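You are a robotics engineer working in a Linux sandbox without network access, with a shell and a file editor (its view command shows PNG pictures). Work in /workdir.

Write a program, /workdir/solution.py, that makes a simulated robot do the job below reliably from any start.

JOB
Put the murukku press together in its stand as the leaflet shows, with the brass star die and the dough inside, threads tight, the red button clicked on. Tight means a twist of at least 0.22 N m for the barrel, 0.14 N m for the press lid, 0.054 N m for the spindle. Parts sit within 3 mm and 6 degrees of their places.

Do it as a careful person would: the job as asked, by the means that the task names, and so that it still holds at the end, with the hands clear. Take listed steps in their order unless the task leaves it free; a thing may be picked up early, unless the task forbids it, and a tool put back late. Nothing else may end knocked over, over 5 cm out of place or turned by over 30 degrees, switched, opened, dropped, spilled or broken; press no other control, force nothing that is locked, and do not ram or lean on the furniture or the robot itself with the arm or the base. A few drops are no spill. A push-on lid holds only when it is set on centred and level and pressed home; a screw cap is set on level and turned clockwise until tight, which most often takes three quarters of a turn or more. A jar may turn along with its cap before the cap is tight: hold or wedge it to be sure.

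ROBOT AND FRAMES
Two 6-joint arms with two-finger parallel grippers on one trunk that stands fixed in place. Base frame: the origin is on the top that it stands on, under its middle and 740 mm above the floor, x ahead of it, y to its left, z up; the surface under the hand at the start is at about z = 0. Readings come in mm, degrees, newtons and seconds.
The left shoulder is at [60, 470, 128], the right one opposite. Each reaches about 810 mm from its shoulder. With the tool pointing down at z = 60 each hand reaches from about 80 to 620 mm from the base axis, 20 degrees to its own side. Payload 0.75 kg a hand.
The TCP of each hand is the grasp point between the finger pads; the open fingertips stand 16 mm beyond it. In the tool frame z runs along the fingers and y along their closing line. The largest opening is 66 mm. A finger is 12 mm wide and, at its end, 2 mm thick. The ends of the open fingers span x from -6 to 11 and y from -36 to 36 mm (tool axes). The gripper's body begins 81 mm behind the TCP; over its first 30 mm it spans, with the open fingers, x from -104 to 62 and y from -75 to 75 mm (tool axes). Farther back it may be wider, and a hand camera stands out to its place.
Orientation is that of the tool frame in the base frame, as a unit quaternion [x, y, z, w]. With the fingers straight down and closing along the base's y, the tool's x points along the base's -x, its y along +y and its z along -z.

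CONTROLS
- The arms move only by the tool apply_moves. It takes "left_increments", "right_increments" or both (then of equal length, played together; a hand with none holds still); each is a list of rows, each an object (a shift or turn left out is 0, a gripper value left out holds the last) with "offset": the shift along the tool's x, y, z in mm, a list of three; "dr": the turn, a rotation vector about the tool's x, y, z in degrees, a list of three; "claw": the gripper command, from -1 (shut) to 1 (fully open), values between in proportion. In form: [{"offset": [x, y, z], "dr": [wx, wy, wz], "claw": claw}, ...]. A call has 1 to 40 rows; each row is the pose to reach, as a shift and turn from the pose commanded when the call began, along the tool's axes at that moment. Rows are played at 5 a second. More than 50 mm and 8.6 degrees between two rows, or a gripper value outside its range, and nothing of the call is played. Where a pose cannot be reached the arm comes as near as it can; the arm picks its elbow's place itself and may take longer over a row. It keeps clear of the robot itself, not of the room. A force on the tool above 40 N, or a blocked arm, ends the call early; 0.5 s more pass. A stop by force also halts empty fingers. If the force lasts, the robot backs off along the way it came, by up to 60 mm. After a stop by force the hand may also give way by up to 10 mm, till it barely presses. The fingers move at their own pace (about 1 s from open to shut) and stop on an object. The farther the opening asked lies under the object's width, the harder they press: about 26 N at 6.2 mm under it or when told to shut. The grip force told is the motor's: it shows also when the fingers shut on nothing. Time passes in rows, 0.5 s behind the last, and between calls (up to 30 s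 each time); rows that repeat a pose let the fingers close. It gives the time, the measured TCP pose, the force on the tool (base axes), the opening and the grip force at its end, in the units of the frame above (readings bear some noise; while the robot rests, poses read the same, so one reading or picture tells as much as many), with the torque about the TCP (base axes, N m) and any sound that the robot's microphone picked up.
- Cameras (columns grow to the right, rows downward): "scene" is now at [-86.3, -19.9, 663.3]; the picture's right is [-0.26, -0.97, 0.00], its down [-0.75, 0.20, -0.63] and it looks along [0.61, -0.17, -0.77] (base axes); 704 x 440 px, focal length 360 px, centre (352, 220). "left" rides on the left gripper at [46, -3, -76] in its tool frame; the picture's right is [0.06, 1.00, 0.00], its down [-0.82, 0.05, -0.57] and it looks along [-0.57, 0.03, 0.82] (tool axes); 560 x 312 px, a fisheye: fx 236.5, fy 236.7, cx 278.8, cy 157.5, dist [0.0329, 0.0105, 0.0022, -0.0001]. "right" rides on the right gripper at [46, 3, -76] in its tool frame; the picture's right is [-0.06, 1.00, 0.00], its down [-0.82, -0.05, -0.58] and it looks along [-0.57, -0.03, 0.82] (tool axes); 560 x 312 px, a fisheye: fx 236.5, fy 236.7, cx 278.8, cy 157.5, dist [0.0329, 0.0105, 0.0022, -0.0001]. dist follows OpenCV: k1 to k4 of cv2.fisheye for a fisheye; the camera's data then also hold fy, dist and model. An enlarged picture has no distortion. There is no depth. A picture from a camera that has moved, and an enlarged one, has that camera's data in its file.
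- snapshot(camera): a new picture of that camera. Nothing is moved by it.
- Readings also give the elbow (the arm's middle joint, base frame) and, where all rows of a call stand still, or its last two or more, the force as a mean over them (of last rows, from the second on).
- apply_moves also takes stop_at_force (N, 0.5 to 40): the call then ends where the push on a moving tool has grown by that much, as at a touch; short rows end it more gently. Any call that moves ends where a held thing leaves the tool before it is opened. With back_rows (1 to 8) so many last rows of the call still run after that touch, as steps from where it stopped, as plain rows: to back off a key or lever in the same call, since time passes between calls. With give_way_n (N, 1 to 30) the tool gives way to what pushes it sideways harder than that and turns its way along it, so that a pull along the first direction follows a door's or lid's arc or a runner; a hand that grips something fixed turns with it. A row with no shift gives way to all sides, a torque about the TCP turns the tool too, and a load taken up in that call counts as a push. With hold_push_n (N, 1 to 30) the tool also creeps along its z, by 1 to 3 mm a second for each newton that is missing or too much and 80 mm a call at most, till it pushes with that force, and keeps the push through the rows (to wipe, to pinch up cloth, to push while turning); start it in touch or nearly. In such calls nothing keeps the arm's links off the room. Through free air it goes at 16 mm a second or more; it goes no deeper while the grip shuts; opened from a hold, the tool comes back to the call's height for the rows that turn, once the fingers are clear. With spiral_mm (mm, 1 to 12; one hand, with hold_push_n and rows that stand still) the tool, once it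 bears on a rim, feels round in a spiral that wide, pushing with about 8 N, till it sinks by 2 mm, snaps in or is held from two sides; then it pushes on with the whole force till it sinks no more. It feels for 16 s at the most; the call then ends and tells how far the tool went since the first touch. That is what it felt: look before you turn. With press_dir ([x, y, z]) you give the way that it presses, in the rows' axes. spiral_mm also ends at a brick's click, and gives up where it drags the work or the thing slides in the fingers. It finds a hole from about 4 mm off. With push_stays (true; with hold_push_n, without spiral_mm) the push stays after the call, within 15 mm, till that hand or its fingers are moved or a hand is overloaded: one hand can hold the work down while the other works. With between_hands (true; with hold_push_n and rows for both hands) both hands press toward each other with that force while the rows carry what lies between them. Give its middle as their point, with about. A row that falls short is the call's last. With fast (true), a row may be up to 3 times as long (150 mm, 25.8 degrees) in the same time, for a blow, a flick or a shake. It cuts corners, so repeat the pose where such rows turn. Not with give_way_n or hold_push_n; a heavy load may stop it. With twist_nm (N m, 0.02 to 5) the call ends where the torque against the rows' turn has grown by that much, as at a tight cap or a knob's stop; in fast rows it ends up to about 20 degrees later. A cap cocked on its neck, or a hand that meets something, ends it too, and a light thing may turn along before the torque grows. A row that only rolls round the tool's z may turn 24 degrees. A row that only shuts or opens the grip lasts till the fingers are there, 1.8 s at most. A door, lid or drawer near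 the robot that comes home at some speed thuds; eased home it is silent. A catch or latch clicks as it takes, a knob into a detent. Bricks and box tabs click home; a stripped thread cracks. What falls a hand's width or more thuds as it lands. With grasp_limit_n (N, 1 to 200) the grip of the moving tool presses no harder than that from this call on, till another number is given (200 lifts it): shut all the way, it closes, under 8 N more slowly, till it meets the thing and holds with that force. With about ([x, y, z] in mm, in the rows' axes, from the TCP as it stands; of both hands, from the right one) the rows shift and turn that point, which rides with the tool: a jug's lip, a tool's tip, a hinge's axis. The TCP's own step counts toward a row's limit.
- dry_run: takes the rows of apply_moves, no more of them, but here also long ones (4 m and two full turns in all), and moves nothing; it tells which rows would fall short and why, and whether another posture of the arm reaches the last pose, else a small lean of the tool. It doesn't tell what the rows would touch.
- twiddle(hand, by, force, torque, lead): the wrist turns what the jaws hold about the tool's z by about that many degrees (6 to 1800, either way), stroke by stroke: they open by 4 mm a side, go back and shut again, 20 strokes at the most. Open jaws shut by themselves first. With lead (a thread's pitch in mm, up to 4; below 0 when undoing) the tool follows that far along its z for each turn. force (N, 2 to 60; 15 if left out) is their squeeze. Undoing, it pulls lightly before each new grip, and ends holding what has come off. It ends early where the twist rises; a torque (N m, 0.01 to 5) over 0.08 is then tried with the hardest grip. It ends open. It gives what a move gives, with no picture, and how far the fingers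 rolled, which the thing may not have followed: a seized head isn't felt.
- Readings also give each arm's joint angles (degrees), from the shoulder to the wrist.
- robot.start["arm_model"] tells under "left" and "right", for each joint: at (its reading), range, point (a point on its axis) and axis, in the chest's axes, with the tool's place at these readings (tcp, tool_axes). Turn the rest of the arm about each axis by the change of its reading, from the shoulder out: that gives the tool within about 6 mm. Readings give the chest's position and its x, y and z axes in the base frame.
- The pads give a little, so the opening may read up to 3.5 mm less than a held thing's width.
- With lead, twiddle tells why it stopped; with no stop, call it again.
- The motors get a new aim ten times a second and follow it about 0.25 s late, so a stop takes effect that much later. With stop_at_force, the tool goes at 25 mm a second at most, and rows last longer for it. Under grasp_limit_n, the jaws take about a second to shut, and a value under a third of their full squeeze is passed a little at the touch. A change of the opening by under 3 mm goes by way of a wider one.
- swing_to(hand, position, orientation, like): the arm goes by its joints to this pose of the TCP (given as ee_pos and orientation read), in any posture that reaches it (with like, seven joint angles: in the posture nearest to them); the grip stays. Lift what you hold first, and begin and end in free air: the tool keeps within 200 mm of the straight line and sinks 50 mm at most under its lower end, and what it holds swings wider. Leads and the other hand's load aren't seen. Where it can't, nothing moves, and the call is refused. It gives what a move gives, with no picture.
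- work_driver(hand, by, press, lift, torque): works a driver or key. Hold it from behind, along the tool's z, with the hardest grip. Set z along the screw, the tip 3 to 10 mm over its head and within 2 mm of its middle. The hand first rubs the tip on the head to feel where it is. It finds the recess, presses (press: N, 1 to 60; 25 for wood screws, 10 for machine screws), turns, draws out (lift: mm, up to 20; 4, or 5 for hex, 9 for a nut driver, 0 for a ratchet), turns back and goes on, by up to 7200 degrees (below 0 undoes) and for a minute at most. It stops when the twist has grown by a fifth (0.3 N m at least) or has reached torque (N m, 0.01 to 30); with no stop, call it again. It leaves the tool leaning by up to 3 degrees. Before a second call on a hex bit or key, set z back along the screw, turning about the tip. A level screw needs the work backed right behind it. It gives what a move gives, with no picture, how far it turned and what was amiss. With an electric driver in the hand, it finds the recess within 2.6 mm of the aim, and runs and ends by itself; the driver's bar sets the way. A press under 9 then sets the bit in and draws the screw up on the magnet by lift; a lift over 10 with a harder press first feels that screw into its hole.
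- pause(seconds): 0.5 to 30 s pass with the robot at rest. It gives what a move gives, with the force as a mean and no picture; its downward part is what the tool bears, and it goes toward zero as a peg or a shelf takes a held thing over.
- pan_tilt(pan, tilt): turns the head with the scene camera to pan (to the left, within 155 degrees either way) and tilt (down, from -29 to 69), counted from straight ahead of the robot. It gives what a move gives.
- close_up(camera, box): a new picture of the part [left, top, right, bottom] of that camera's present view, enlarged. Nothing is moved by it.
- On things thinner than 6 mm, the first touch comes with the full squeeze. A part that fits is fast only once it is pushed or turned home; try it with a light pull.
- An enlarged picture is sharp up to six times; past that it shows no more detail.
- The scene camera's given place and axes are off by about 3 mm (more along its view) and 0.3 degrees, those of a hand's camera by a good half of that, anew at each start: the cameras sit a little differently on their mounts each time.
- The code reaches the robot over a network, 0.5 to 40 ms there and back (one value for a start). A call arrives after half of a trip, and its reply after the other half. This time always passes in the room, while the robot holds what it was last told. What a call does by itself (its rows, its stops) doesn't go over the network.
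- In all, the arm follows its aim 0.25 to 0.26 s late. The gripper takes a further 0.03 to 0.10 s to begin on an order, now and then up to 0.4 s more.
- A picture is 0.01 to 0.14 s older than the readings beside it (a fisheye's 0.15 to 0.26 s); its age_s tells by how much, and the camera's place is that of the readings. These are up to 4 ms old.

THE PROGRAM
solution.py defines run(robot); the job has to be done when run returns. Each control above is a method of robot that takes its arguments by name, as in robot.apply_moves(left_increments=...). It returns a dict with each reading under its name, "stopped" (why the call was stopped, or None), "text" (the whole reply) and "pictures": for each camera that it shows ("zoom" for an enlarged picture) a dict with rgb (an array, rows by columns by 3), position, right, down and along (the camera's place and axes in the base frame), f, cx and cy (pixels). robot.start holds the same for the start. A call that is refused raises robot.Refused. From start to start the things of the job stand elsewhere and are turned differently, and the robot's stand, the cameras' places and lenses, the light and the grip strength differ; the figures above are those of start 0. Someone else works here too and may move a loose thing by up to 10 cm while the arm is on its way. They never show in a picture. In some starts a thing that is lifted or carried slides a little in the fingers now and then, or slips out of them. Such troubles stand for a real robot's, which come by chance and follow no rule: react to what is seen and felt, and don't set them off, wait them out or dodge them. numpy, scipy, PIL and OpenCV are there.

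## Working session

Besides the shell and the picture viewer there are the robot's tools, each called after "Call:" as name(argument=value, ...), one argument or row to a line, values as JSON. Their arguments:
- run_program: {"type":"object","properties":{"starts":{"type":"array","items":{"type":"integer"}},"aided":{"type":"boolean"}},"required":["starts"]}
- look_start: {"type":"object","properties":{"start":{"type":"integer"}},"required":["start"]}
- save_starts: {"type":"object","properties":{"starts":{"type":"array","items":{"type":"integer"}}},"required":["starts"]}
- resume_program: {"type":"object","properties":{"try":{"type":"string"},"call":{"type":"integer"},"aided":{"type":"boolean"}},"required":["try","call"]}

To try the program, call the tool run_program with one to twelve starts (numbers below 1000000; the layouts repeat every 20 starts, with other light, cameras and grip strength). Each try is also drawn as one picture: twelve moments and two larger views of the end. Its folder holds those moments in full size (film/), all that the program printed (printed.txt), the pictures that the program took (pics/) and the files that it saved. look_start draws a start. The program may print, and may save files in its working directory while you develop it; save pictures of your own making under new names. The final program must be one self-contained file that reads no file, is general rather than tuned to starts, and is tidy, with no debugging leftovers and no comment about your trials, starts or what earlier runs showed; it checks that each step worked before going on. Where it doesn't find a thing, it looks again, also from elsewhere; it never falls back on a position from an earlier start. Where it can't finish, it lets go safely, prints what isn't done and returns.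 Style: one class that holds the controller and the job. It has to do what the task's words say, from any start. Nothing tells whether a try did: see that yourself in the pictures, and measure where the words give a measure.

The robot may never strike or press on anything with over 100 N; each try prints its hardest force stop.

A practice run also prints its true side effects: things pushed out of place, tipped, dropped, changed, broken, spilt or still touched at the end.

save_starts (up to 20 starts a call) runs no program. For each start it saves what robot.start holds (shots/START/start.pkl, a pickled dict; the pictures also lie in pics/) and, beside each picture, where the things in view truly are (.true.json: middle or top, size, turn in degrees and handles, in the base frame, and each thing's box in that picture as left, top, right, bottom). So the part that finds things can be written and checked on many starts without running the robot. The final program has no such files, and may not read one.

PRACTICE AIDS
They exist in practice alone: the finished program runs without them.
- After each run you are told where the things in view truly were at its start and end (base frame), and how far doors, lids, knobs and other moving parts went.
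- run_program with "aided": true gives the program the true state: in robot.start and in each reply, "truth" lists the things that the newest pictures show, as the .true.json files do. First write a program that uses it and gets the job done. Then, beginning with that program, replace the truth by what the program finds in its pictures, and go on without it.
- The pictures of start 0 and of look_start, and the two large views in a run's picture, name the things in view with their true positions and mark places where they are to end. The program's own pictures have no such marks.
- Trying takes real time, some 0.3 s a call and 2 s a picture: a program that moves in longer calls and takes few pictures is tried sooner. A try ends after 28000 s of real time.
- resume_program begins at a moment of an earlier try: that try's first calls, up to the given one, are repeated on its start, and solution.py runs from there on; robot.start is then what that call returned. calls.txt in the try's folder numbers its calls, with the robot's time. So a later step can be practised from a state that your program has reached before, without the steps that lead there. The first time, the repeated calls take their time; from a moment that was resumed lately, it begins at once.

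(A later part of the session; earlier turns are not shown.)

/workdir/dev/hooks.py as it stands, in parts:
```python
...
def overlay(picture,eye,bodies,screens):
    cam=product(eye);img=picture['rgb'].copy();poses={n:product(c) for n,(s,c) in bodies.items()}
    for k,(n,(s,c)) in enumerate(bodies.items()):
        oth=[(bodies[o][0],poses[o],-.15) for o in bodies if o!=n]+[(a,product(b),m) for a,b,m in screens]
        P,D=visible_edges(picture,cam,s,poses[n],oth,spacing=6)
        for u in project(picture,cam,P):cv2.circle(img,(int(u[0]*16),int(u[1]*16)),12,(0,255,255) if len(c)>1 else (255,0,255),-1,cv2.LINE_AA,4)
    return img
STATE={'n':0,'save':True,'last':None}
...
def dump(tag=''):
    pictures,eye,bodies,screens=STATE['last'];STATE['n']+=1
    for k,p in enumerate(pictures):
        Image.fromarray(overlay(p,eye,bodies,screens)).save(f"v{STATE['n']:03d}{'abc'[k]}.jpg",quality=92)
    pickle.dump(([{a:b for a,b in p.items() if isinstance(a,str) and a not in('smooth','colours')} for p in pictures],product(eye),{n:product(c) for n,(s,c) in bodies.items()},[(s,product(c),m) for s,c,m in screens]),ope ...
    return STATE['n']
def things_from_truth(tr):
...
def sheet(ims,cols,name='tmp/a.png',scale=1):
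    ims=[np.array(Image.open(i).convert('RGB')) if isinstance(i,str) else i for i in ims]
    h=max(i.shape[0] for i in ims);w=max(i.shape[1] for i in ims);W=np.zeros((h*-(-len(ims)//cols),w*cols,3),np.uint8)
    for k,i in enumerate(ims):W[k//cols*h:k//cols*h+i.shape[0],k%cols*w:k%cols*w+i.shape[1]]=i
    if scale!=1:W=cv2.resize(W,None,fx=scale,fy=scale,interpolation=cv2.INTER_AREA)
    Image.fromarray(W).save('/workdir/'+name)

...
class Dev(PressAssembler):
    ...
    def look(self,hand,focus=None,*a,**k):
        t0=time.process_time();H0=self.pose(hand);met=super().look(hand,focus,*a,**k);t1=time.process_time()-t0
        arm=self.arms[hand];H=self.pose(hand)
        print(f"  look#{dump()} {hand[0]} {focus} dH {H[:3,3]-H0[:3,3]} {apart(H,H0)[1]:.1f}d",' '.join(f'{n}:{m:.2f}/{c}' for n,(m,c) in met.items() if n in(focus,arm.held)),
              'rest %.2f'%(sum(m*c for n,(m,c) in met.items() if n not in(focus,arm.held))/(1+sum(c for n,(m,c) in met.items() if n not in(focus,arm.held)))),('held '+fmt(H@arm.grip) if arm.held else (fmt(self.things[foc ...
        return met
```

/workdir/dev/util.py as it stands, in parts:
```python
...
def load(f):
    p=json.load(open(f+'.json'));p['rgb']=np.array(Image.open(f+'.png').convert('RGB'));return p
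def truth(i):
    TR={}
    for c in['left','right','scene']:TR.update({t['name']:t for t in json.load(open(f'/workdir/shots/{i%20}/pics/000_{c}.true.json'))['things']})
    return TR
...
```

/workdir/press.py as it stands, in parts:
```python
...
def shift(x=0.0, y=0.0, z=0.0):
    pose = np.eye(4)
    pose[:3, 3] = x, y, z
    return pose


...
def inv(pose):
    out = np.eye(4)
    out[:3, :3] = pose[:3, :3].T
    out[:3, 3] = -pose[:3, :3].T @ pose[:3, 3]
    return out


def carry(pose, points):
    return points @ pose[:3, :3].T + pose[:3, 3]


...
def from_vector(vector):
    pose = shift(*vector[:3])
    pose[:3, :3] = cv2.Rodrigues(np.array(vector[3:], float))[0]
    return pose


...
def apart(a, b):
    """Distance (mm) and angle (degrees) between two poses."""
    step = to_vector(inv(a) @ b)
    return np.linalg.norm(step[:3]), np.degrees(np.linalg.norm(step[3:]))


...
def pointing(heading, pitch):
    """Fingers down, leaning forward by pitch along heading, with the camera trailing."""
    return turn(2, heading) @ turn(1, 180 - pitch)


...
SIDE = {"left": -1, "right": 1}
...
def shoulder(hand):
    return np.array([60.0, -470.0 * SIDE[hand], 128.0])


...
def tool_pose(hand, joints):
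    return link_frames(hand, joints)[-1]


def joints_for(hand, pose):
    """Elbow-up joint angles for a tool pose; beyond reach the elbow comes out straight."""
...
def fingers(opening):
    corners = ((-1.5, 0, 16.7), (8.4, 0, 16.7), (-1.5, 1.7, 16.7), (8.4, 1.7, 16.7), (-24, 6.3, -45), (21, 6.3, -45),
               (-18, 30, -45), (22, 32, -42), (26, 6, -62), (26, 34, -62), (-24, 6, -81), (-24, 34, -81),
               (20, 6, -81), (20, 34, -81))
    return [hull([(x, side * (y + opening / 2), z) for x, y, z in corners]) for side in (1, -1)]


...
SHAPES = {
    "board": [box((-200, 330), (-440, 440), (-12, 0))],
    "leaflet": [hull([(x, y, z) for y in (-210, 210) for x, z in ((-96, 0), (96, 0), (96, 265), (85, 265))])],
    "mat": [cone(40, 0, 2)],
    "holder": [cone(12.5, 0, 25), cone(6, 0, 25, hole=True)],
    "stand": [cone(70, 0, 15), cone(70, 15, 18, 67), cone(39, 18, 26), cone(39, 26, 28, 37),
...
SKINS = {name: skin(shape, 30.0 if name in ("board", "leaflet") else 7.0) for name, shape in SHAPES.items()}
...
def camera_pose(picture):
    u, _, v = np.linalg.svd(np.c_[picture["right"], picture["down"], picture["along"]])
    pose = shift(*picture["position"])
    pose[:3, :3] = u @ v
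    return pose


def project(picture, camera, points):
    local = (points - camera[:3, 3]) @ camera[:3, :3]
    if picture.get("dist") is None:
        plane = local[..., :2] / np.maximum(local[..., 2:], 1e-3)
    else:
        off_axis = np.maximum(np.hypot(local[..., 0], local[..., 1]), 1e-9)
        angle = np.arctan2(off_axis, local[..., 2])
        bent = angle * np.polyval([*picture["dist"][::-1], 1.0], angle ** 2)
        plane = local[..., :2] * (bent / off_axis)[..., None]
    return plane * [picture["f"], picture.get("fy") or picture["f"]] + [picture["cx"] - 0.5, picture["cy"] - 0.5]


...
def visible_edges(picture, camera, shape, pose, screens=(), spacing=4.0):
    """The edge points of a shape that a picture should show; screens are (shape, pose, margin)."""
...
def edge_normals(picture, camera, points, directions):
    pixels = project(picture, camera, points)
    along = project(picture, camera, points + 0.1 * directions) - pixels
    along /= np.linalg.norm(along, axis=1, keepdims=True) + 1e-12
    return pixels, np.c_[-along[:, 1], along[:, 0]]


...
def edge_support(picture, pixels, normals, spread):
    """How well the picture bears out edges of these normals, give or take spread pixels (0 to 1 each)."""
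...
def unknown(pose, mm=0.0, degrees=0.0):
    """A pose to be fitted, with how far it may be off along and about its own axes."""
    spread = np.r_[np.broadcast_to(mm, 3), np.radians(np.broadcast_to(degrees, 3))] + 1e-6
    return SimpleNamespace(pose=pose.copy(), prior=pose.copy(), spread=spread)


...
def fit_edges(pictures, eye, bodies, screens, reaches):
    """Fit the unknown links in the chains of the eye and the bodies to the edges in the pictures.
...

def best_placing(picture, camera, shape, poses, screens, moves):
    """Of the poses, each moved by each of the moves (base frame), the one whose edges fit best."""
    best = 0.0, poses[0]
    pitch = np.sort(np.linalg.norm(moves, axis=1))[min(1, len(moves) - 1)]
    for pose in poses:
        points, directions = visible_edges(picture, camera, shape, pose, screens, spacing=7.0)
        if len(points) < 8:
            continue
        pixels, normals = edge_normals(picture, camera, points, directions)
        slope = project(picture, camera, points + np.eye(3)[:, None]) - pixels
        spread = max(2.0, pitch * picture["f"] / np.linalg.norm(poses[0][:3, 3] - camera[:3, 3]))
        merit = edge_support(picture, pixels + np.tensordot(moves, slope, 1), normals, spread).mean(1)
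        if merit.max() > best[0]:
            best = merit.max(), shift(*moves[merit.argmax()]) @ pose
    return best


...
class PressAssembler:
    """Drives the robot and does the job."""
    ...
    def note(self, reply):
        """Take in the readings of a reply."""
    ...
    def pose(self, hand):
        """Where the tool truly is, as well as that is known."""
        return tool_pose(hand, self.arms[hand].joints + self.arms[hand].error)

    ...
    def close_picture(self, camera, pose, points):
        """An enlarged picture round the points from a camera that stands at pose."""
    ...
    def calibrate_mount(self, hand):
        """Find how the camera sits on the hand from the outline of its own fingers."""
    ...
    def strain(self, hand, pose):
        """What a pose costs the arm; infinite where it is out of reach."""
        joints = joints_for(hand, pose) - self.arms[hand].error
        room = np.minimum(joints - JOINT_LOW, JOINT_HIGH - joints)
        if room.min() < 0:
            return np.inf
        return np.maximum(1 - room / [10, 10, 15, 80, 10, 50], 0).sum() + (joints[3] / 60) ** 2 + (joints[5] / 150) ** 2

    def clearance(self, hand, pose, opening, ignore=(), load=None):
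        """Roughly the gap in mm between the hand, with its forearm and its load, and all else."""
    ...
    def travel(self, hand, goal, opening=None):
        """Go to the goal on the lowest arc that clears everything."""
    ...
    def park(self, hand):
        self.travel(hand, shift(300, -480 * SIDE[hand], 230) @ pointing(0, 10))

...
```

View /workdir/tmp/a.png

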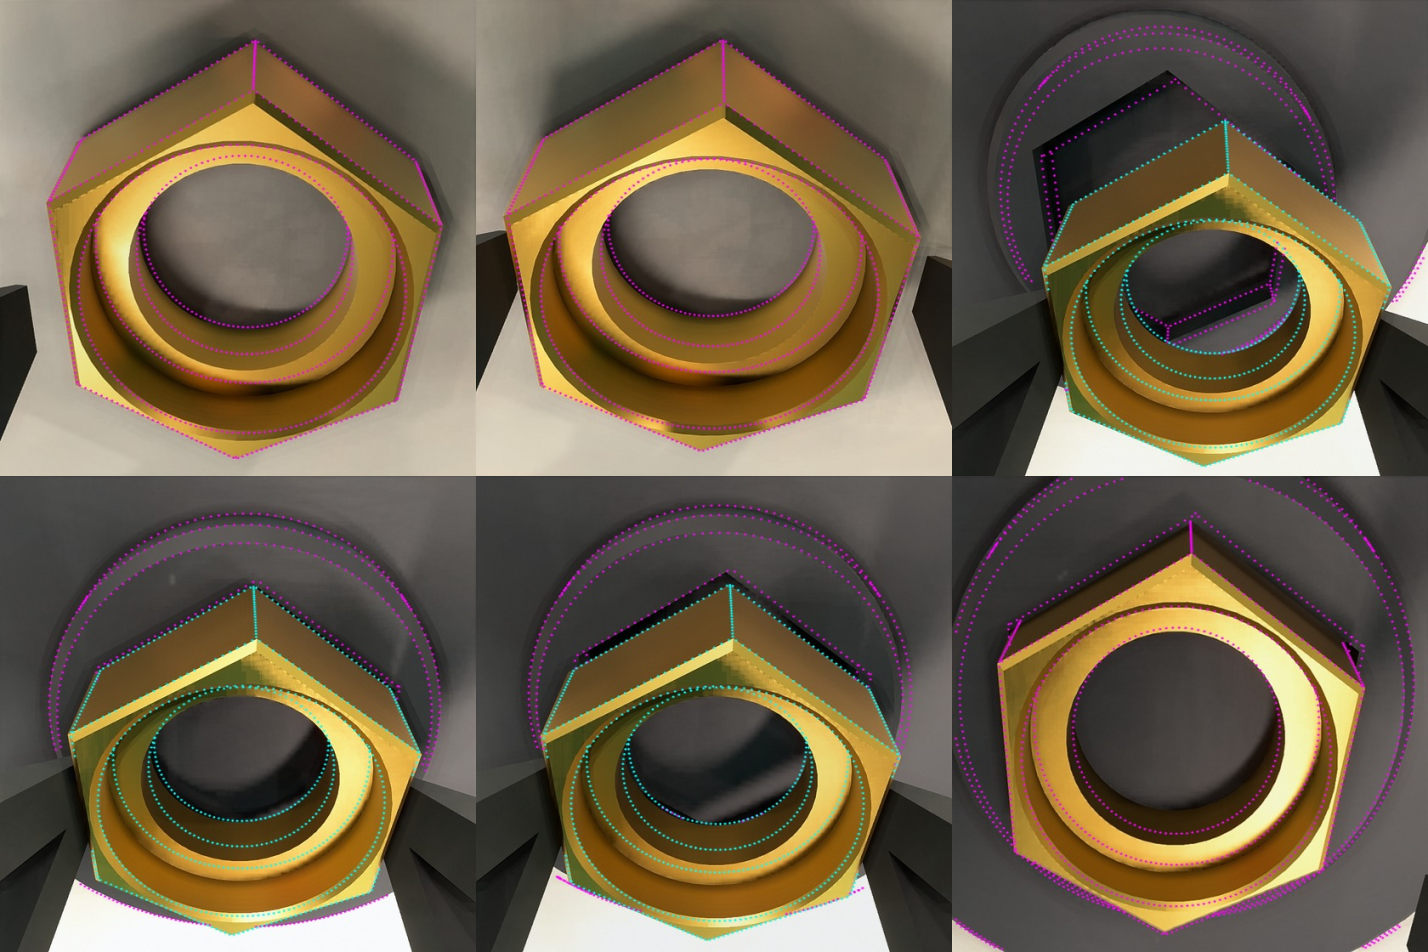

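```bash
cd /workdir && cat > solution.py <<'EOF'
import sys; sys.path.insert(0,'/workdir/dev')
from hooks import *
def run(robot):
    s=Dev(robot);s.things=things_from_truth(robot.start['truth'])
    for h in SIDE:s.park(h);s.calibrate_mount(h)
    s.robot.snapshot(camera='scene');s.things.update(things_from_truth(list(s.robot.truth.values())))
    data=[]
    for h,names in(('left',['stand','cup','star die','barrel','lid']),('right',['stand','dough','piston','crank','spindle','button'])):
      s.look(h);arm=s.arms[h]
      for n in names:
        X=s.things[n];top=SKINS[n][:,2].max();d=X[:3,3]-shoulder(h);hd=np.degrees(np.arctan2(d[1],d[0]))
        for dh,pit,up in((0,-20,25),(30,10,20),(-30,35,10),(0,50,-5)):
            for extra in(0,10,20,35,50):
                G=shift(*X[:3,3]+[0,0,top+up+extra])@pointing(hd+dh,pit)@shift(10,0,-extra*(pit>30))
                if s.strain(h,G)<99 and s.clearance(h,G,66)>9:break
            else:continue
            s.travel(h,G);s.note(s.robot.pause(seconds=1))
            met=PressAssembler.look(s,h);w=STATE['last'][0][0];cam=s.pose(h)@arm.mount
            c=s.close_picture(h,cam,carry(X,SKINS[n] if n!='stand' else SKINS[n]*[.65,.65,1]))
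            keep=lambda p:{a:b for a,b in p.items() if isinstance(a,str) and a not in('smooth','colours')}
            data.append((n,keep(w),keep(c),cam,arm.mount));
      s.park(h)
    pickle.dump((s.things,data),open('data.pkl','wb'));print(len(data))
EOF
```

```text
(no output)
```

Call:
run_program(
  starts=[16,13],
  aided=true,
)

```text
start 16: the program ran to its end; ended at 297 s after 152 calls; force stops 0; side effects: none; picture: runs/011_start16/film.png
truly, at the start (base frame, mm): die cup middle [212.0, 379.0, 24.0], turned -91.0 degrees; star die middle [375.0, 280.0, 26.0], turned -90.0 degrees; dough roll middle [274.0, -389.0, 42.0], turned 28.0 degrees; piston middle [441.0, -292.0, 28.0], turned 86.0 degrees; press crank middle [360.0, -300.0, 36.0], turned -89.0 degrees; barrel middle [169.0, 159.0, 60.0], turned 30.0 degrees; press lid middle [149.0, 60.0, 26.0], turned -27.0 degrees; spindle middle [365.0, -220.0, 59.0], turned -90.0 degrees; end button middle [495.0, -110.0, 20.0], turned 27.0 degrees; iron stand middle [345.0, 30.0, 26.0], turned -90.0 degrees; press board middle [410.0, 30.0, 19.0], turned -90.0 degrees; ribbon die middle [375.0, 200.0, 26.0], turned -90.0 degrees; leaflet middle [578.0, 230.0, 145.0], turned -90.0 degrees; sev die middle [375.0, 360.0, 26.0], turned -90.0 degrees
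truly, at the end (base frame, mm): die cup middle [212.0, 379.0, 24.0], turned -91.0 degrees; star die middle [375.0, 280.0, 26.0], turned -90.0 degrees; dough roll middle [274.0, -389.0, 42.0], turned 28.0 degrees; piston middle [441.0, -292.0, 28.0], turned 86.0 degrees; press crank middle [360.0, -300.0, 36.0], turned -89.0 degrees; barrel middle [169.0, 159.0, 60.0], turned 30.0 degrees; press lid middle [149.0, 60.0, 26.0], turned -27.0 degrees; spindle middle [367.0, -219.0, 59.0], turned -93.0 degrees; end button middle [499.0, -107.0, 20.0], turned 27.0 degrees; sev die middle [375.0, 360.0, 26.0], turned -90.0 degrees; ribbon die middle [375.0, 200.0, 26.0], turned -90.0 degrees; leaflet middle [578.0, 230.0, 145.0], turned -90.0 degrees
  look#1 l None dH [-3.   2.7  3.8] 3.5d  rest 0.96  
  look#2 r None dH [-1.  -2.2  5.1] 3.9d  rest 0.80  
34

start 13: the program crashed; ended at 198 s after 101 calls; force stops 1, the hardest at 55 N; side effects: press piston is still touched; picture: runs/011_start13/film.png
truly, at the start (base frame, mm): die cup middle [165.0, -134.0, 24.0], turned 77.0 degrees; star die middle [375.0, 280.0, 26.0], turned -90.0 degrees; dough roll middle [448.0, -276.0, 42.0], turned 8.0 degrees; piston middle [134.0, -236.0, 24.0], turned 7.0 degrees; press crank middle [262.0, -358.0, 36.0], turned -149.0 degrees; barrel middle [259.0, 228.0, 60.0], turned -117.0 degrees; press lid middle [151.0, 63.0, 26.0], turned 106.0 degrees; spindle middle [365.0, -220.0, 59.0], turned -90.0 degrees; end button middle [352.0, -308.0, 20.0], turned 99.0 degrees; iron stand middle [345.0, 30.0, 26.0], turned -90.0 degrees; press board middle [410.0, 30.0, 19.0], turned -90.0 degrees; ribbon die middle [375.0, 200.0, 26.0], turned -90.0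 degrees; leaflet middle [578.0, 230.0, 145.0], turned -90.0 degrees; sev die middle [375.0, 360.0, 26.0], turned -90.0 degrees
truly, at the end (base frame, mm): die cup middle [165.0, -134.0, 24.0], turned 77.0 degrees; star die middle [375.0, 280.0, 26.0], turned -90.0 degrees; dough roll middle [448.0, -276.0, 42.0], turned 8.0 degrees; piston middle [131.0, -232.0, 23.0], turned 13.0 degrees; press crank middle [262.0, -358.0, 36.0], turned -149.0 degrees; barrel middle [259.0, 228.0, 60.0], turned -117.0 degrees; press lid middle [151.0, 63.0, 26.0], turned 106.0 degrees; spindle middle [365.0, -220.0, 59.0], turned -90.0 degrees; end button middle [352.0, -308.0, 20.0], turned 99.0 degrees; sev die middle [375.0, 360.0, 26.0], turned -90.0 degrees; ribbon die middle [375.0, 200.0, 26.0], turned -90.0 degrees; iron stand middle [345.0, 30.0, 26.0], turned -90.0 degrees; leaflet middle [578.0, 230.0, 145.0], turned -90.0 degrees; press board middle [410.0, 30.0, 19.0], turned -90.0 degrees
  look#1 l None dH [ 0.5 -3.1  0.9] 5.4d  rest 0.86  
  look#2 r None dH [-1.7 -1.1 -2.8] 2.4d  rest 0.83  
Traceback (most recent call last):
  File "solution.py", line 17, in run
    s.travel(h,G);s.note(s.robot.pause(seconds=1))
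    ~~~~~~~~^^^^^
  File "/workdir/press.py", line 749, in travel
    self.move(hand, *best[1], goal, opening=opening)
    ~~~~~~~~~^^^^^^^^^^^^^^^^^^^^^^^^^^^^^^^^^^^^^^^
  File "/workdir/press.py", line 529, in move
    self.play(hand, [joints_for(hand, pose) - arm.error for pose in path[first:first + 36]], opening, options)
    ~~~~~~~~~^^^^^^^^^^^^^^^^^^^^^^^^^^^^^^^^^^^^^^^^^^^^^^^^^^^^^^^^^^^^^^^^^^^^^^^^^^^^^^^^^^^^^^^^^^^^^^^^^
  File "/workdir/press.py", line 560, in play
    raise Trouble(f"the {hand} arm was stopped: {reply['stopped']}")
press.Trouble: the right arm was stopped: stopped in row 22 (right hand): the force on the tool passed its limit at 55 N (the readings are from after the stop); the commanded pose is now the measured one
```

```bash
cd /workdir && tail -22 runs/011_start13/replies.txt | cut -c1-200; ls runs/011_start13/film; python - <<'EOF'
import sys;sys.path.insert(0,'dev')
from hooks import *
import glob
f=sorted(glob.glob('runs/011_start13/film/*'));print(Image.open(f[0]).size)
sheet(f[-4:],2,scale=.9)
EOF
```

```text
left_ee_pos: [305.6, 482.3, 226.9]
left_orientation: [-0.001, 0.994, 0.015, 0.111]
left_wrist_force: [0.4, 0.9, -0.1]
left_torque: [0.01, -0.03, -0.07]
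left_gripper_width: 65.9
left_grip_force: 0.1
left_joint angles: [-1.7, -30.0, 0.0, 119.3, -1.5, 78.0, -1.5]
left_elbow: [-40.8, 468.7, 417.4]
right_ee_pos: [100.1, -228.8, 40.7]
right_orientation: [-0.358, 0.883, 0.164, 0.257]
right_wrist_force: [1.4, -2.4, -0.9]
right_torque: [0.0, -0.04, -0.02]
right_gripper_width: 66.0
right_grip_force: 0.2
right_joint angles: [100.4, -20.0, 0.0, 159.2, -61.4, 28.3, 108.7]
right_elbow: [67.6, -515.6, 433.0]
right joints allow a turn about the tool's z of: [60.0, -180.0]
chest position: [-0.1, 0.1, 128.0]
chest axes: [[1.0, 0.0, 0.0], [0.0, 1.0, 0.0], [0.0, 0.0, 1.0]]
head pan, tilt: [-5.3, 59.2]
stops so far: 1, the hardest at 55 N
stopped in row 22 (right hand): the force on the tool passed its limit at 55 N (the readings are from after the stop); the commanded pose is now the measured one
00_0s.png
01_15s.png
02_28s.png
03_40s.png
04_66s.png
05_78s.png
06_99s.png
07_117s.png
08_140s.png
09_157s.png
10_187s.png
11_198s.png
(640, 400)
```

View /workdir/tmp/a.png

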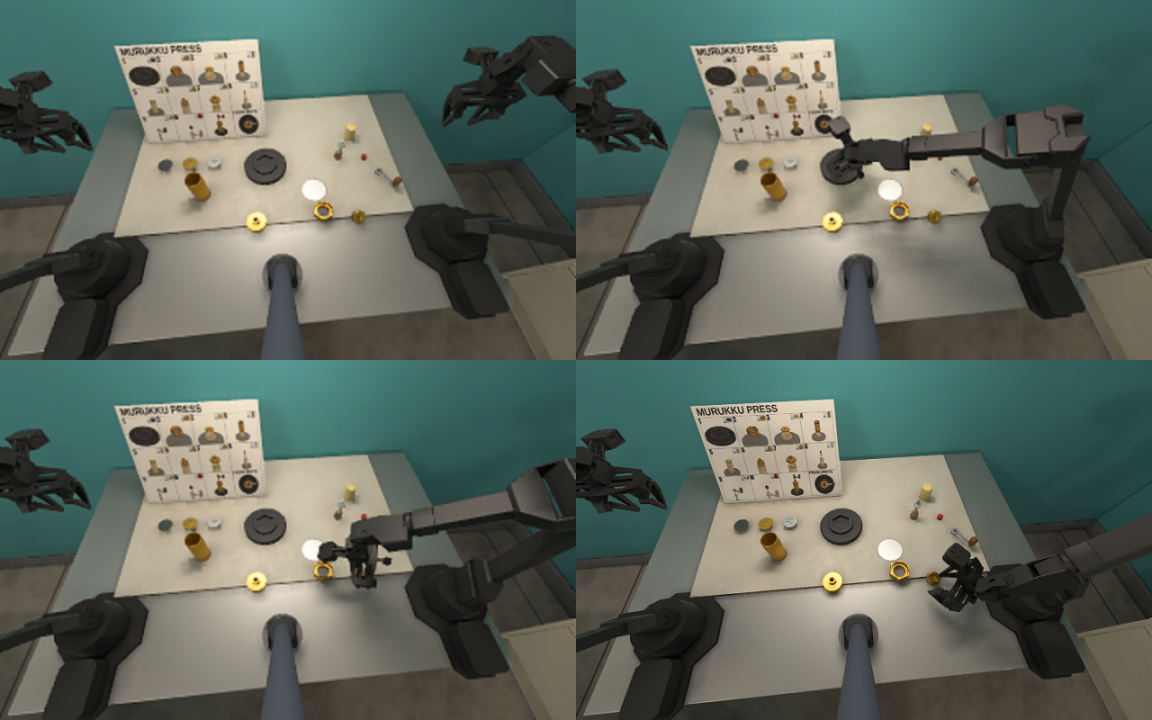

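```bash
cd /workdir && cat > tmp/p.py <<'EOF'
import sys;sys.path.insert(0,'dev')
from hooks import *
things,data=pickle.load(open('runs/011_start16/data.pkl','rb'))
names=sys.argv[3:]
ims=[]
for n,w,c,cam,m in data:
    if n in names:ims.append(overlay(c,[cam],{n:(SHAPES[n],[things[n]])},[]) if sys.argv[1]=='o' else c['rgb'])
print([d[0] for d in data])
sheet(ims,4,scale=float(sys.argv[2]))
EOF
python tmp/p.py o .68 stand cup 'star die'
```

```text
['stand', 'stand', 'stand', 'cup', 'cup', 'cup', 'star die', 'star die', 'star die', 'barrel', 'barrel', 'barrel', 'barrel', 'lid', 'lid', 'lid', 'stand', 'stand', 'dough', 'dough', 'dough', 'dough', 'piston', 'piston', 'piston', 'crank', 'crank', 'crank', 'spindle', 'spindle', 'spindle', 'button', 'button', 'button']
```

View /workdir/tmp/a.png

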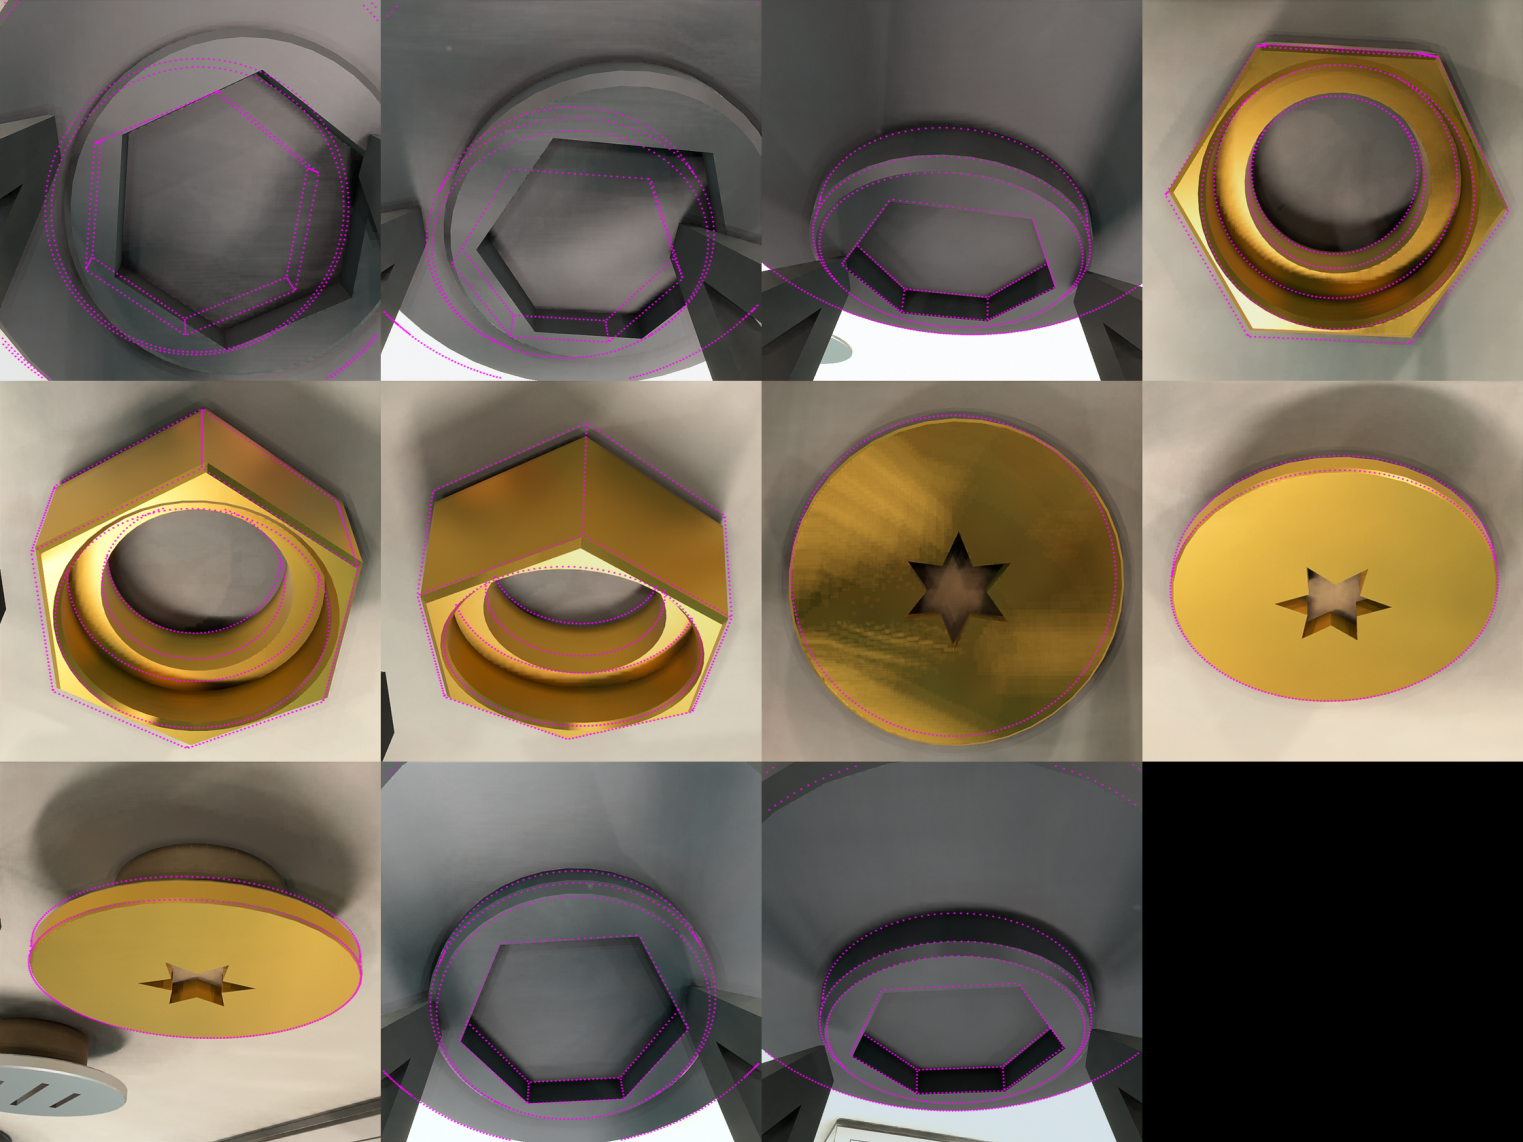

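```bash
cd /workdir && cat > tmp/p2.py <<'EOF'
import sys;sys.path.insert(0,'dev')
from hooks import *
things,data=pickle.load(open('runs/011_start16/data.pkl','rb'))
ims=[]
for n,w,c,cam,m in data[:3]:
    ims.append(overlay(w,[cam],{n:(SHAPES[n],[things[n]]) for n in things},[]))
    print(cam[:3,3],camera_pose(w)[:3,3],camera_pose(c)[:3,3],w['age_s'],c.get('age_s'))
ims.append('runs/010_start16/v009a.jpg')
sheet(ims,2,scale=1.3)
EOF
python tmp/p2.py; head -12 runs/010_start16/printed.txt
```

```text
[322.1  48.9 152.8] [331.3  50.7 144. ] [331.3  50.7 144. ] 0.189 0.17
[286.3  54.  123.5] [294.3  49.7 117.2] [294.3  49.7 117.2] 0.165 0.166
[340.3 117.9  96.6] [346.8 124.   95.4] [346.8 124.   95.3] 0.18 0.181
True
True
  look#1 l None dH [-2.5  2.4  4. ] 3.5d  rest 0.96  
  look#2 r None dH [-1.4 -1.3  2. ] 4.0d  rest 0.79  
CHECKPOINT parked call 9 t=17.6
0.08481839490396936 left [345.0 30.0 30.0] tilt 0.0,-0.0 yaw -150 [56.9 31.3 77.4  0.6 61.3 -3.4]
  look#3 l cup dH [-2.3 -6.4  1.6] 0.6d cup:0.77/1344 rest 0.87 [212.4 379.2 12.0] tilt -0.0,-0.0 yaw -90 T[212.0, 379.0] z[12.0, 36.0] y-91 t0
  look#4 l cup dH [-0.   0.1  1.9] 0.5d cup:0.81/1179 rest 0.00 [212.4 379.2 12.0] tilt -0.0,-0.0 yaw -90 T[212.0, 379.0] z[12.0, 36.0] y-91 t0
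  look#5 l cup dH [-1.8  0.4 -1.9] 0.6d cup:0.81/1196 rest 0.00 [212.4 379.2 12.0] tilt -0.0,-0.0 yaw -90 T[212.0, 379.0] z[12.0, 36.0] y-91 t0
  look#6 l cup dH [-0.4  0.2 -1.5] 0.3d cup:0.81/1216 rest 0.00 [212.4 379.2 12.0] tilt -0.0,-0.0 yaw -90 T[212.0, 379.0] z[12.0, 36.0] y-91 t0
  look#7 l cup dH [ 0.2 -0.8  0.9] 0.5d cup:0.81/1197 rest 0.00 [212.4 379.2 12.0] tilt -0.0,-0.0 yaw -90 T[212.0, 379.0] z[12.0, 36.0] y-91 t0
  look#8 l cup dH [ 0.4  0.6 -0.1] 0.1d cup:0.80/1204 rest 0.00 [212.4 379.2 12.0] tilt -0.0,-0.0 yaw -90 T[212.0, 379.0] z[12.0, 36.0] y-91 t0
```

View /workdir/tmp/a.png

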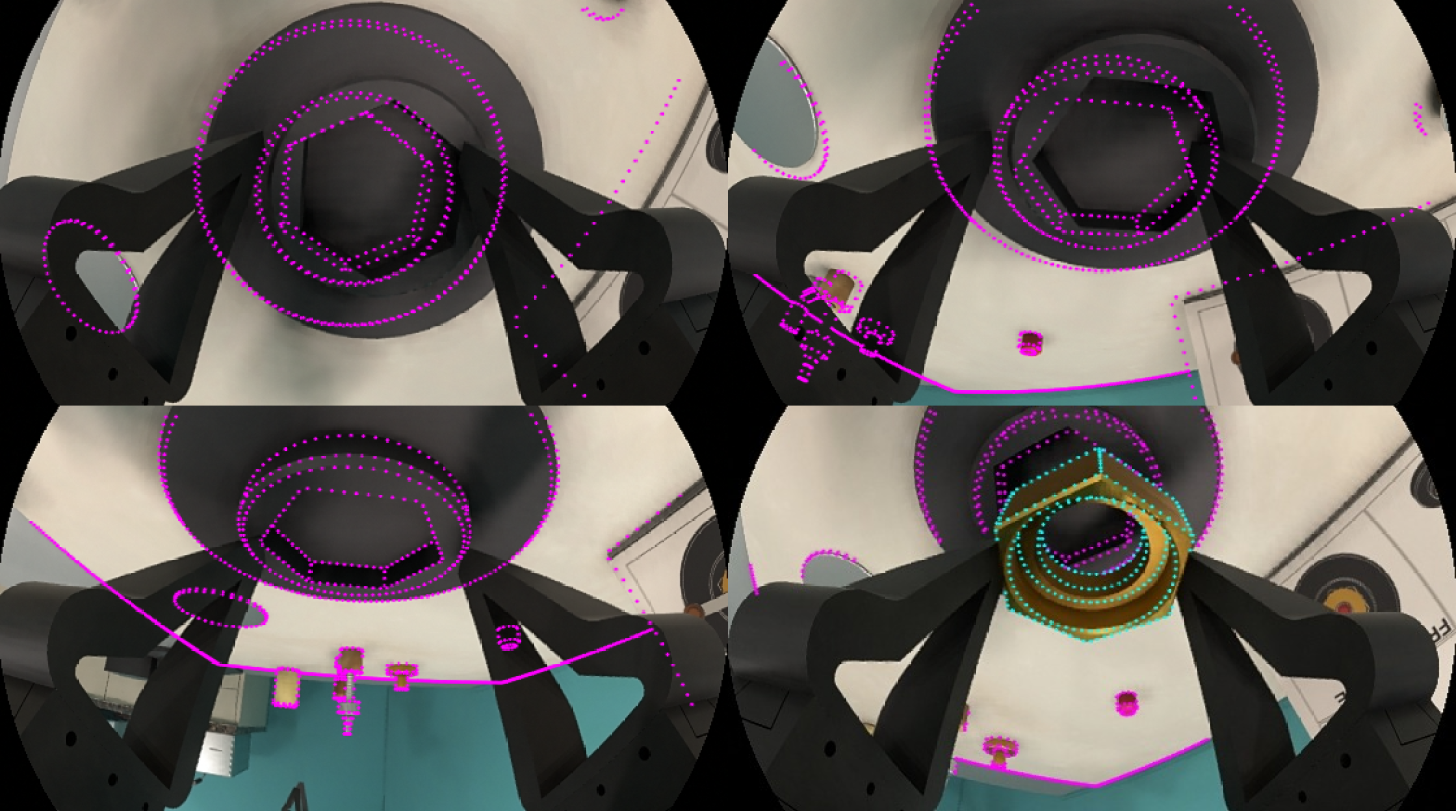

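```bash
cd /workdir && python - <<'EOF'
s=open('press.py').read()
a=s.index('def best_placing');
s=s[:a]+'''def best_move(picture, camera, edges, frame, spread, tries=1500):
    """The rigid move of the edges that fits the picture best, and how well (0 to 1).

    edges lists (points, directions) for each thing. The move is drawn in the given frame,
    with the given standard deviations, and narrowed down round the best draws.
    """
    weight = np.concatenate([np.full(len(points), 1 / (len(points) + 30)) for points, _ in edges])
    if len(weight) < 8:
        return np.eye(4), 0.0
    some = np.linspace(0, len(weight) - 1, min(len(weight), 260)).astype(int)
    points, directions = (np.vstack(column)[some] for column in zip(*edges))
    weight = weight[some] / weight[some].sum()
    pixels, normals = edge_normals(picture, camera, points, directions)
    local, eye = carry(inv(frame), points), inv(frame) @ camera
    random = np.random.default_rng(0)

    def seen(draws):
        moves = draws * spread
        turned = local @ Rotation.from_rotvec(moves[:, 3:]).as_matrix().transpose(0, 2, 1)
        return project(picture, eye, (turned + moves[:, None, :3]).astype(np.float32))

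    draws = random.normal(size=(tries, 6)) * (spread > 1e-5)
    scatter = np.median(np.linalg.norm(seen(draws[:40]) - pixels, axis=2))
    for width in (0.4, 0.2, 0.1, 0.05):
        merit = edge_support(picture, seen(draws), normals, max(2.0, 0.9 * width * scatter)) @ weight
        order = np.argsort(0.003 * (draws ** 2).sum(1) - merit)
        best = draws[order[0]], merit[order[0]]
        draws = np.repeat(draws[order[:int(width * 100)]], int(tries / width / 170), axis=0)
        draws += 0.8 * width * random.normal(size=draws.shape) * (spread > 1e-5) * random.random((len(draws), 1))
    return frame @ from_vector(best[0] * spread) @ inv(frame), best[1]


'''+s[a:]
s=s.replace('''    local = (points - camera[:3, 3]) @ camera[:3, :3]
''','''    camera = camera.astype(points.dtype)
    local = (points - camera[:3, 3]) @ camera[:3, :3]
''')
s=s.replace('''        bent = angle * np.polyval([*picture["dist"][::-1], 1.0], angle ** 2)
''','''        bent = angle * np.polyval(np.array([*picture["dist"][::-1], 1], points.dtype), angle ** 2)
''')
open('press.py','w').write(s)
EOF
cat > tmp/loc.py <<'EOF'
import sys;sys.path.insert(0,'dev')
from hooks import *
things,data=pickle.load(open('runs/011_start16/data.pkl','rb'))
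rng=np.random.default_rng(0)
def localise(w,tool,mount,mm,deg):
    cam=tool@mount;scr=[(fingers(66),tool,1.2),(SHAPES['leaflet'],things['leaflet'],8)]
    edges=[visible_edges(w,cam,SHAPES[n],p,scr,spacing=6) for n,p in things.items() if n!='leaflet']
    mv,merit=best_move(w,cam,edges,tool,np.r_[[mm]*3,np.radians([deg]*3)])
    hp=unknown(inv(mv)@tool,mm,deg)
    bodies={n:(SHAPES[n],[unknown(p,(.3,.3,.15))]) for n,p in things.items() if n!='leaflet'}
    met=fit_edges([w],[hp,mount],bodies,[(SHAPES['leaflet'],[things['leaflet']],8.),(fingers(66),[hp],1.2)],(4,3,2,1.5,1,1))
    return hp.pose,merit,sum(m*c for m,c in met.values())/sum(c for m,c in met.values())
out=[]
for n,w,c,cam,m in data:
    tool=cam@inv(m);R=[];t=time.process_time()
    for k in range(5):
        R.append(localise(w,tool@from_vector(np.r_[rng.normal(size=3)*6,np.radians(rng.normal(size=3)*1.5)]*(k>0)),m,7,1.8))
    b=max(R,key=lambda r:r[2]);out.append((n,w,c,b[0]@m,m))
    print(n,'%.2f %.2f'%b[1:],'%.1f %.1f'%apart(b[0],tool),' | '.join('%.1f %.2f'%(apart(r[0],b[0])[0],r[2]) for r in R),'cpu %.2f'%((time.process_time()-t)/5))
    for k in [k for k in w if not isinstance(k,str) or k=='smooth']:del w[k]
pickle.dump((things,out),open('tmp/data16.pkl','wb'))
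EOF
python tmp/loc.py
```

```text
stand 0.29 0.64 16.5 3.4 1.5 0.53 | 0.9 0.60 | 2.1 0.59 | 8.0 0.32 | 0.0 0.64 cpu 0.77
stand 0.54 0.74 14.6 1.5 0.4 0.74 | 0.0 0.74 | 9.8 0.48 | 5.8 0.50 | 0.3 0.73 cpu 1.03
stand 0.71 0.78 1.0 0.0 0.0 0.78 | 0.2 0.77 | 0.1 0.78 | 0.1 0.78 | 0.1 0.78 cpu 1.07
cup 0.63 0.69 0.3 0.1 0.1 0.68 | 0.0 0.69 | 0.1 0.68 | 0.4 0.68 | 0.0 0.69 cpu 0.64
cup 0.76 0.72 0.1 0.0 0.0 0.70 | 0.0 0.71 | 0.0 0.71 | 0.0 0.72 | 0.1 0.70 cpu 0.82
cup 0.50 0.82 2.7 0.1 0.6 0.79 | 0.0 0.81 | 0.1 0.81 | 0.0 0.82 | 1.1 0.80 cpu 1.19
star die 0.51 0.91 5.0 7.2 0.3 0.88 | 0.1 0.90 | 0.0 0.91 | 0.3 0.89 | 0.0 0.90 cpu 0.37
star die 0.49 0.90 0.1 0.1 0.4 0.89 | 0.0 0.90 | 0.4 0.90 | 0.4 0.89 | 0.4 0.87 cpu 0.61
star die 0.77 0.92 0.0 0.0 0.0 0.92 | 0.0 0.92 | 0.0 0.92 | 0.0 0.92 | 0.0 0.92 cpu 0.92
barrel 0.77 0.90 0.2 0.0 0.0 0.90 | 0.1 0.88 | 0.0 0.90 | 0.2 0.89 | 0.0 0.89 cpu 0.86
barrel 0.57 0.82 0.0 0.0 0.0 0.82 | 0.0 0.81 | 0.0 0.81 | 0.1 0.81 | 0.0 0.81 cpu 1.29
barrel 0.61 0.84 0.1 0.0 0.0 0.84 | 0.1 0.84 | 0.0 0.84 | 0.0 0.84 | 0.0 0.84 cpu 0.99
barrel 0.49 0.84 0.1 0.0 0.0 0.84 | 0.2 0.83 | 0.2 0.83 | 0.0 0.84 | 0.0 0.84 cpu 1.23
lid 0.40 0.80 13.6 7.5 1.5 0.72 | 0.0 0.80 | 6.0 0.37 | 2.4 0.46 | 1.5 0.69 cpu 0.67
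lid 0.67 0.82 4.4 5.7 0.0 0.82 | 2.0 0.58 | 5.4 0.63 | 0.8 0.79 | 0.4 0.80 cpu 1.25
lid 0.50 0.85 3.5 3.0 0.0 0.85 | 3.2 0.70 | 0.0 0.85 | 0.5 0.74 | 0.2 0.83 cpu 0.97
stand 0.77 0.73 0.1 0.0 0.1 0.73 | 0.0 0.73 | 0.0 0.73 | 0.0 0.73 | 0.1 0.73 cpu 1.11
stand 0.61 0.74 0.1 0.0 0.0 0.74 | 0.0 0.74 | 0.0 0.74 | 0.0 0.74 | 0.0 0.74 cpu 0.97
dough 0.68 0.75 0.8 0.6 0.0 0.74 | 0.0 0.75 | 0.3 0.70 | 0.0 0.74 | 0.0 0.74 cpu 0.80
dough 0.52 0.79 0.1 0.0 0.0 0.79 | 0.2 0.78 | 0.2 0.78 | 0.1 0.79 | 0.2 0.79 cpu 1.07
dough 0.51 0.84 0.0 0.0 0.0 0.84 | 0.0 0.84 | 0.0 0.84 | 0.0 0.84 | 0.0 0.84 cpu 0.77
dough 0.71 0.81 0.1 0.0 0.0 0.81 | 0.2 0.81 | 0.4 0.80 | 0.2 0.80 | 0.1 0.81 cpu 1.05
piston 0.31 0.51 14.6 2.6 0.2 0.49 | 2.2 0.48 | 3.7 0.44 | 0.0 0.51 | 1.6 0.49 cpu 0.77
piston 0.44 0.72 15.7 4.2 3.3 0.56 | 2.3 0.66 | 7.4 0.54 | 0.0 0.72 | 6.3 0.53 cpu 0.91
piston 0.55 0.74 25.4 3.7 0.0 0.74 | 22.8 0.31 | 6.7 0.27 | 22.1 0.26 | 13.9 0.44 cpu 0.63
crank 0.39 0.65 19.7 4.5 0.0 0.65 | 8.3 0.58 | 1.5 0.64 | 5.8 0.58 | 8.9 0.57 cpu 0.88
crank 0.67 0.65 15.1 4.2 0.0 0.65 | 11.0 0.46 | 1.2 0.63 | 8.6 0.48 | 6.9 0.50 cpu 1.16
crank 0.52 0.54 13.1 5.7 9.6 0.47 | 0.0 0.54 | 3.1 0.48 | 9.9 0.48 | 8.6 0.43 cpu 0.92
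spindle 0.40 0.37 22.9 4.8 12.8 0.35 | 22.2 0.29 | 19.8 0.30 | 24.0 0.25 | 0.0 0.37 cpu 0.73
spindle 0.25 0.23 0.8 0.2 0.6 0.22 | 0.0 0.23 | 0.6 0.22 | 0.5 0.22 | 4.0 0.21 cpu 1.00
spindle 0.19 0.29 24.4 2.5 0.0 0.29 | 17.9 0.20 | 19.8 0.23 | 24.3 0.20 | 18.5 0.21 cpu 0.98
button 0.22 0.44 22.1 2.5 0.0 0.44 | 5.5 0.40 | 30.6 0.23 | 12.7 0.39 | 12.1 0.37 cpu 0.29
button 0.36 0.54 27.9 3.3 20.2 0.44 | 20.5 0.44 | 31.7 0.39 | 20.5 0.45 | 0.0 0.54 cpu 0.37
button 0.65 0.90 24.9 4.1 11.9 0.58 | 12.1 0.59 | 0.0 0.90 | 33.6 0.53 | 18.2 0.60 cpu 0.29
```

```bash
cd /workdir && cat > tmp/err.py <<'EOF'
import sys;sys.path.insert(0,'dev')
from hooks import *
np.set_printoptions(precision=2)
things,data=pickle.load(open('tmp/data16.pkl','rb'))
d0=pickle.load(open('shots/16/start.pkl','rb'))
for h,rng_ in(('left',range(16)),('right',list(range(16,22))+[24,25,26,33])):
    rd=shift(*d0[h+'_ee_pos']);rd[:3,:3]=Rotation.from_quat(d0[h+'_orientation']).as_matrix()
    nom=inv(rd)@camera_pose(d0['pictures'][h]);E=[]
    for i in rng_:
        n,w,c,cam,m=data[i];read=camera_pose(w)@inv(nom);true=cam@inv(m)
        q=joints_for(h,read);e=joints_for(h,true)-q;E.append((q,e,true))
    mean=np.median([e for q,e,t in E],0)
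    for (q,e,t),i in zip(E,rng_):
        P=tool_pose(h,q+mean)
        print(h[0],data[i][0].ljust(9),q.round(0),e,'raw',(t[:3,3]-tool_pose(h,q)[:3,3]).round(1),'resid',(t[:3,3]-P[:3,3]).round(1),round(apart(t,P)[1],1))
EOF
python tmp/err.py
```

```text
l stand     [ 57.  61.  26.   1. 116.  -3.] [ 0.97 -2.1   4.06 -0.6  -4.39  3.55] raw [-3.3 -7.5 -2.8] resid [ 0.2  2.1 -2.9] 0.5
l stand     [59. 36. 71. -3. 68. 30.] [ 1.04 -0.6   0.9  -0.96 -2.61  3.38] raw [-3.  -8.3  1.8] resid [ 1.6  0.7 -1.4] 0.2
l stand     [ 47.  23.  98.  36.  40. -65.] [ 1.27 -0.47  0.61 -1.28 -2.75  3.72] raw [-1.5 -5.4  1.3] resid [ 1.9 -0.9 -0.9] 0.4
l cup       [ 29. -10. 139.   1.  75.  -4.] [ 1.66 -0.67  0.89 -0.69 -1.92  3.65] raw [-0.2 -2.6 -3.2] resid [-2.7 -1.   0.5] 0.8
l cup       [ 39. -33. 154.  -8.  55.  41.] [ 2.85 -1.99  0.95 -1.34 -1.19  5.04] raw [-1.4 -4.9  1.8] resid [-4.  -0.8  2.9] 0.4
l cup       [ -19.  -44.  163.   41.   62. -102.] [-0.39 -3.48  0.97 -2.21 -0.25  3.91] raw [-4.4  5.  -1.8] resid [-4.1  2.5  3.7] 1.0
l star die  [31. 25. 96.  1. 83. -4.] [ 1.18 -1.56  2.14 -1.1  -3.61  3.92] raw [-0.7 -3.7 -1.8] resid [-1.7  1.9 -0.4] 0.7
l star die  [ 36.   6. 122. -11.  44.  41.] [ 1.73 -1.28  1.64 -2.28 -2.9   4.85] raw [-2.4 -7.2  2.6] resid [-1.9  1.   0.5] 0.9
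l star die  [  16.    4.  135.   64.   29. -101.] [ 1.09 -1.45  1.62 -0.68 -3.03  2.78] raw [-3.8  3.3 -0.5] resid [-1.2  2.9  0.9] 0.9
l barrel    [70. 11. 98. -0. 95. -2.] [ 1.36 -0.26  0.15 -0.4  -2.32  3.6 ] raw [-3.6 -8.5 -2.2] resid [-1.6 -3.9  0.1] 0.7
l barrel    [ 75.  -8. 121.  -6.  62.  34.] [ 1.85  0.01 -0.1  -1.1  -2.09  4.2 ] raw [ -4.8 -10.2   1.5] resid [-1.8 -4.9  0.8] 0.2
l barrel    [ 53. -15. 138.  41.  41. -77.] [ 2.19 -0.72  0.47 -1.4  -3.09  4.62] raw [-1.7 -4.4  1.1] resid [-1.1 -4.1  2.2] 0.6
l barrel    [ 69. -35. 151.  -1.  18.  -2.] [ 3.14 -0.46 -0.13 -7.02 -1.67 10.38] raw [-7.1 -7.7  8. ] resid [-2.5 -4.3  4.4] 0.5
l lid       [ 75.  31.  82.   8.  91. -12.] [ 0.72 -0.99  0.91  0.2  -3.53  3.92] raw [-3.6 -8.8 -0.7] resid [ 0.7 -4.1  0.8] 2.0
l lid       [ 81.  13. 101.  -5.  66.  27.] [ 1.25  0.   -0.49 -0.56 -1.79  3.42] raw [ -5.8 -10.3   2.6] resid [-0.6 -4.9  1.2] 0.4
l lid       [ 65.   1. 123.  38.  43. -76.] [ 0.8  -0.79  0.56  0.76 -2.2   2.31] raw [-1.5 -4.4  4. ] resid [ 0.7 -3.1  4. ] 1.3
r stand     [ 57.  43.  57.   8.  74. -32.] [ 1.17 -0.49  1.18 -1.57 -2.35 -1.82] raw [-3.5  5.8 -1.3] resid [ 2.4  1.5 -6.8] 0.7
r stand     [ 68.  29.  86. -31.  44.  61.] [ 1.19  0.14 -0.42 -1.19 -0.62 -2.39] raw [-6.9  9.3  3.2] resid [ 1.5  2.7 -4.9] 0.6
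r dough     [ 19.  -6. 127.   1.  80.   2.] [ 1.37 -0.89  0.65 -1.48 -1.16 -1.37] raw [ 0.4  0.2 -0.3] resid [ 0.3  1.5 -1. ] 0.5
r dough     [ 12. -25. 143.   9.  56. -40.] [ 1.37 -1.75  0.81 -1.92 -0.72 -1.14] raw [-1.8 -1.   2. ] resid [-0.9 -0.4  1.7] 0.6
r dough     [ 45. -30. 157. -43.  43.  88.] [ 2.92 -1.33  0.34 -0.89  0.53 -1.51] raw [-3.2  7.6  3.9] resid [-3.8  2.9  1.1] 0.6
r dough     [ 19. -57. 171.  -3.  17.   6.] [ 3.3  -3.95  0.39 -8.01  2.06  5.36] raw [-3.5  1.2  6.7] resid [-2.4 -1.8  5.5] 1.1
r piston    [ 35.   5. 124. -36.  34.  71.] [ 1.19 -0.9   1.16 -2.39 -1.66 -1.45] raw [-2.9  7.1  3.1] resid [-0.6 -0.7 -2.3] 0.7
r crank     [32. 20. 99.  2. 82.  5.] [ 1.95  0.58 -0.85 -2.49  0.52 -0.37] raw [ 0.1  4.  -0.2] resid [ 1.1  2.4 -2.9] 1.6
r crank     [ 27.  -0. 126.  11.  42. -39.] [ 1.28 -1.1   1.35 -1.8  -2.12 -1.42] raw [-2.2  1.8  0.8] resid [ 0.4 -0.9 -1.8] 0.9
r button    [ 45.  29.  97. -40.  22.  69.] [ 3.49 -0.02 -0.28 -8.31  4.76 10.01] raw [-11.9   8.5   4. ] resid [-4.2 -2.  -3.5] 6.1
```

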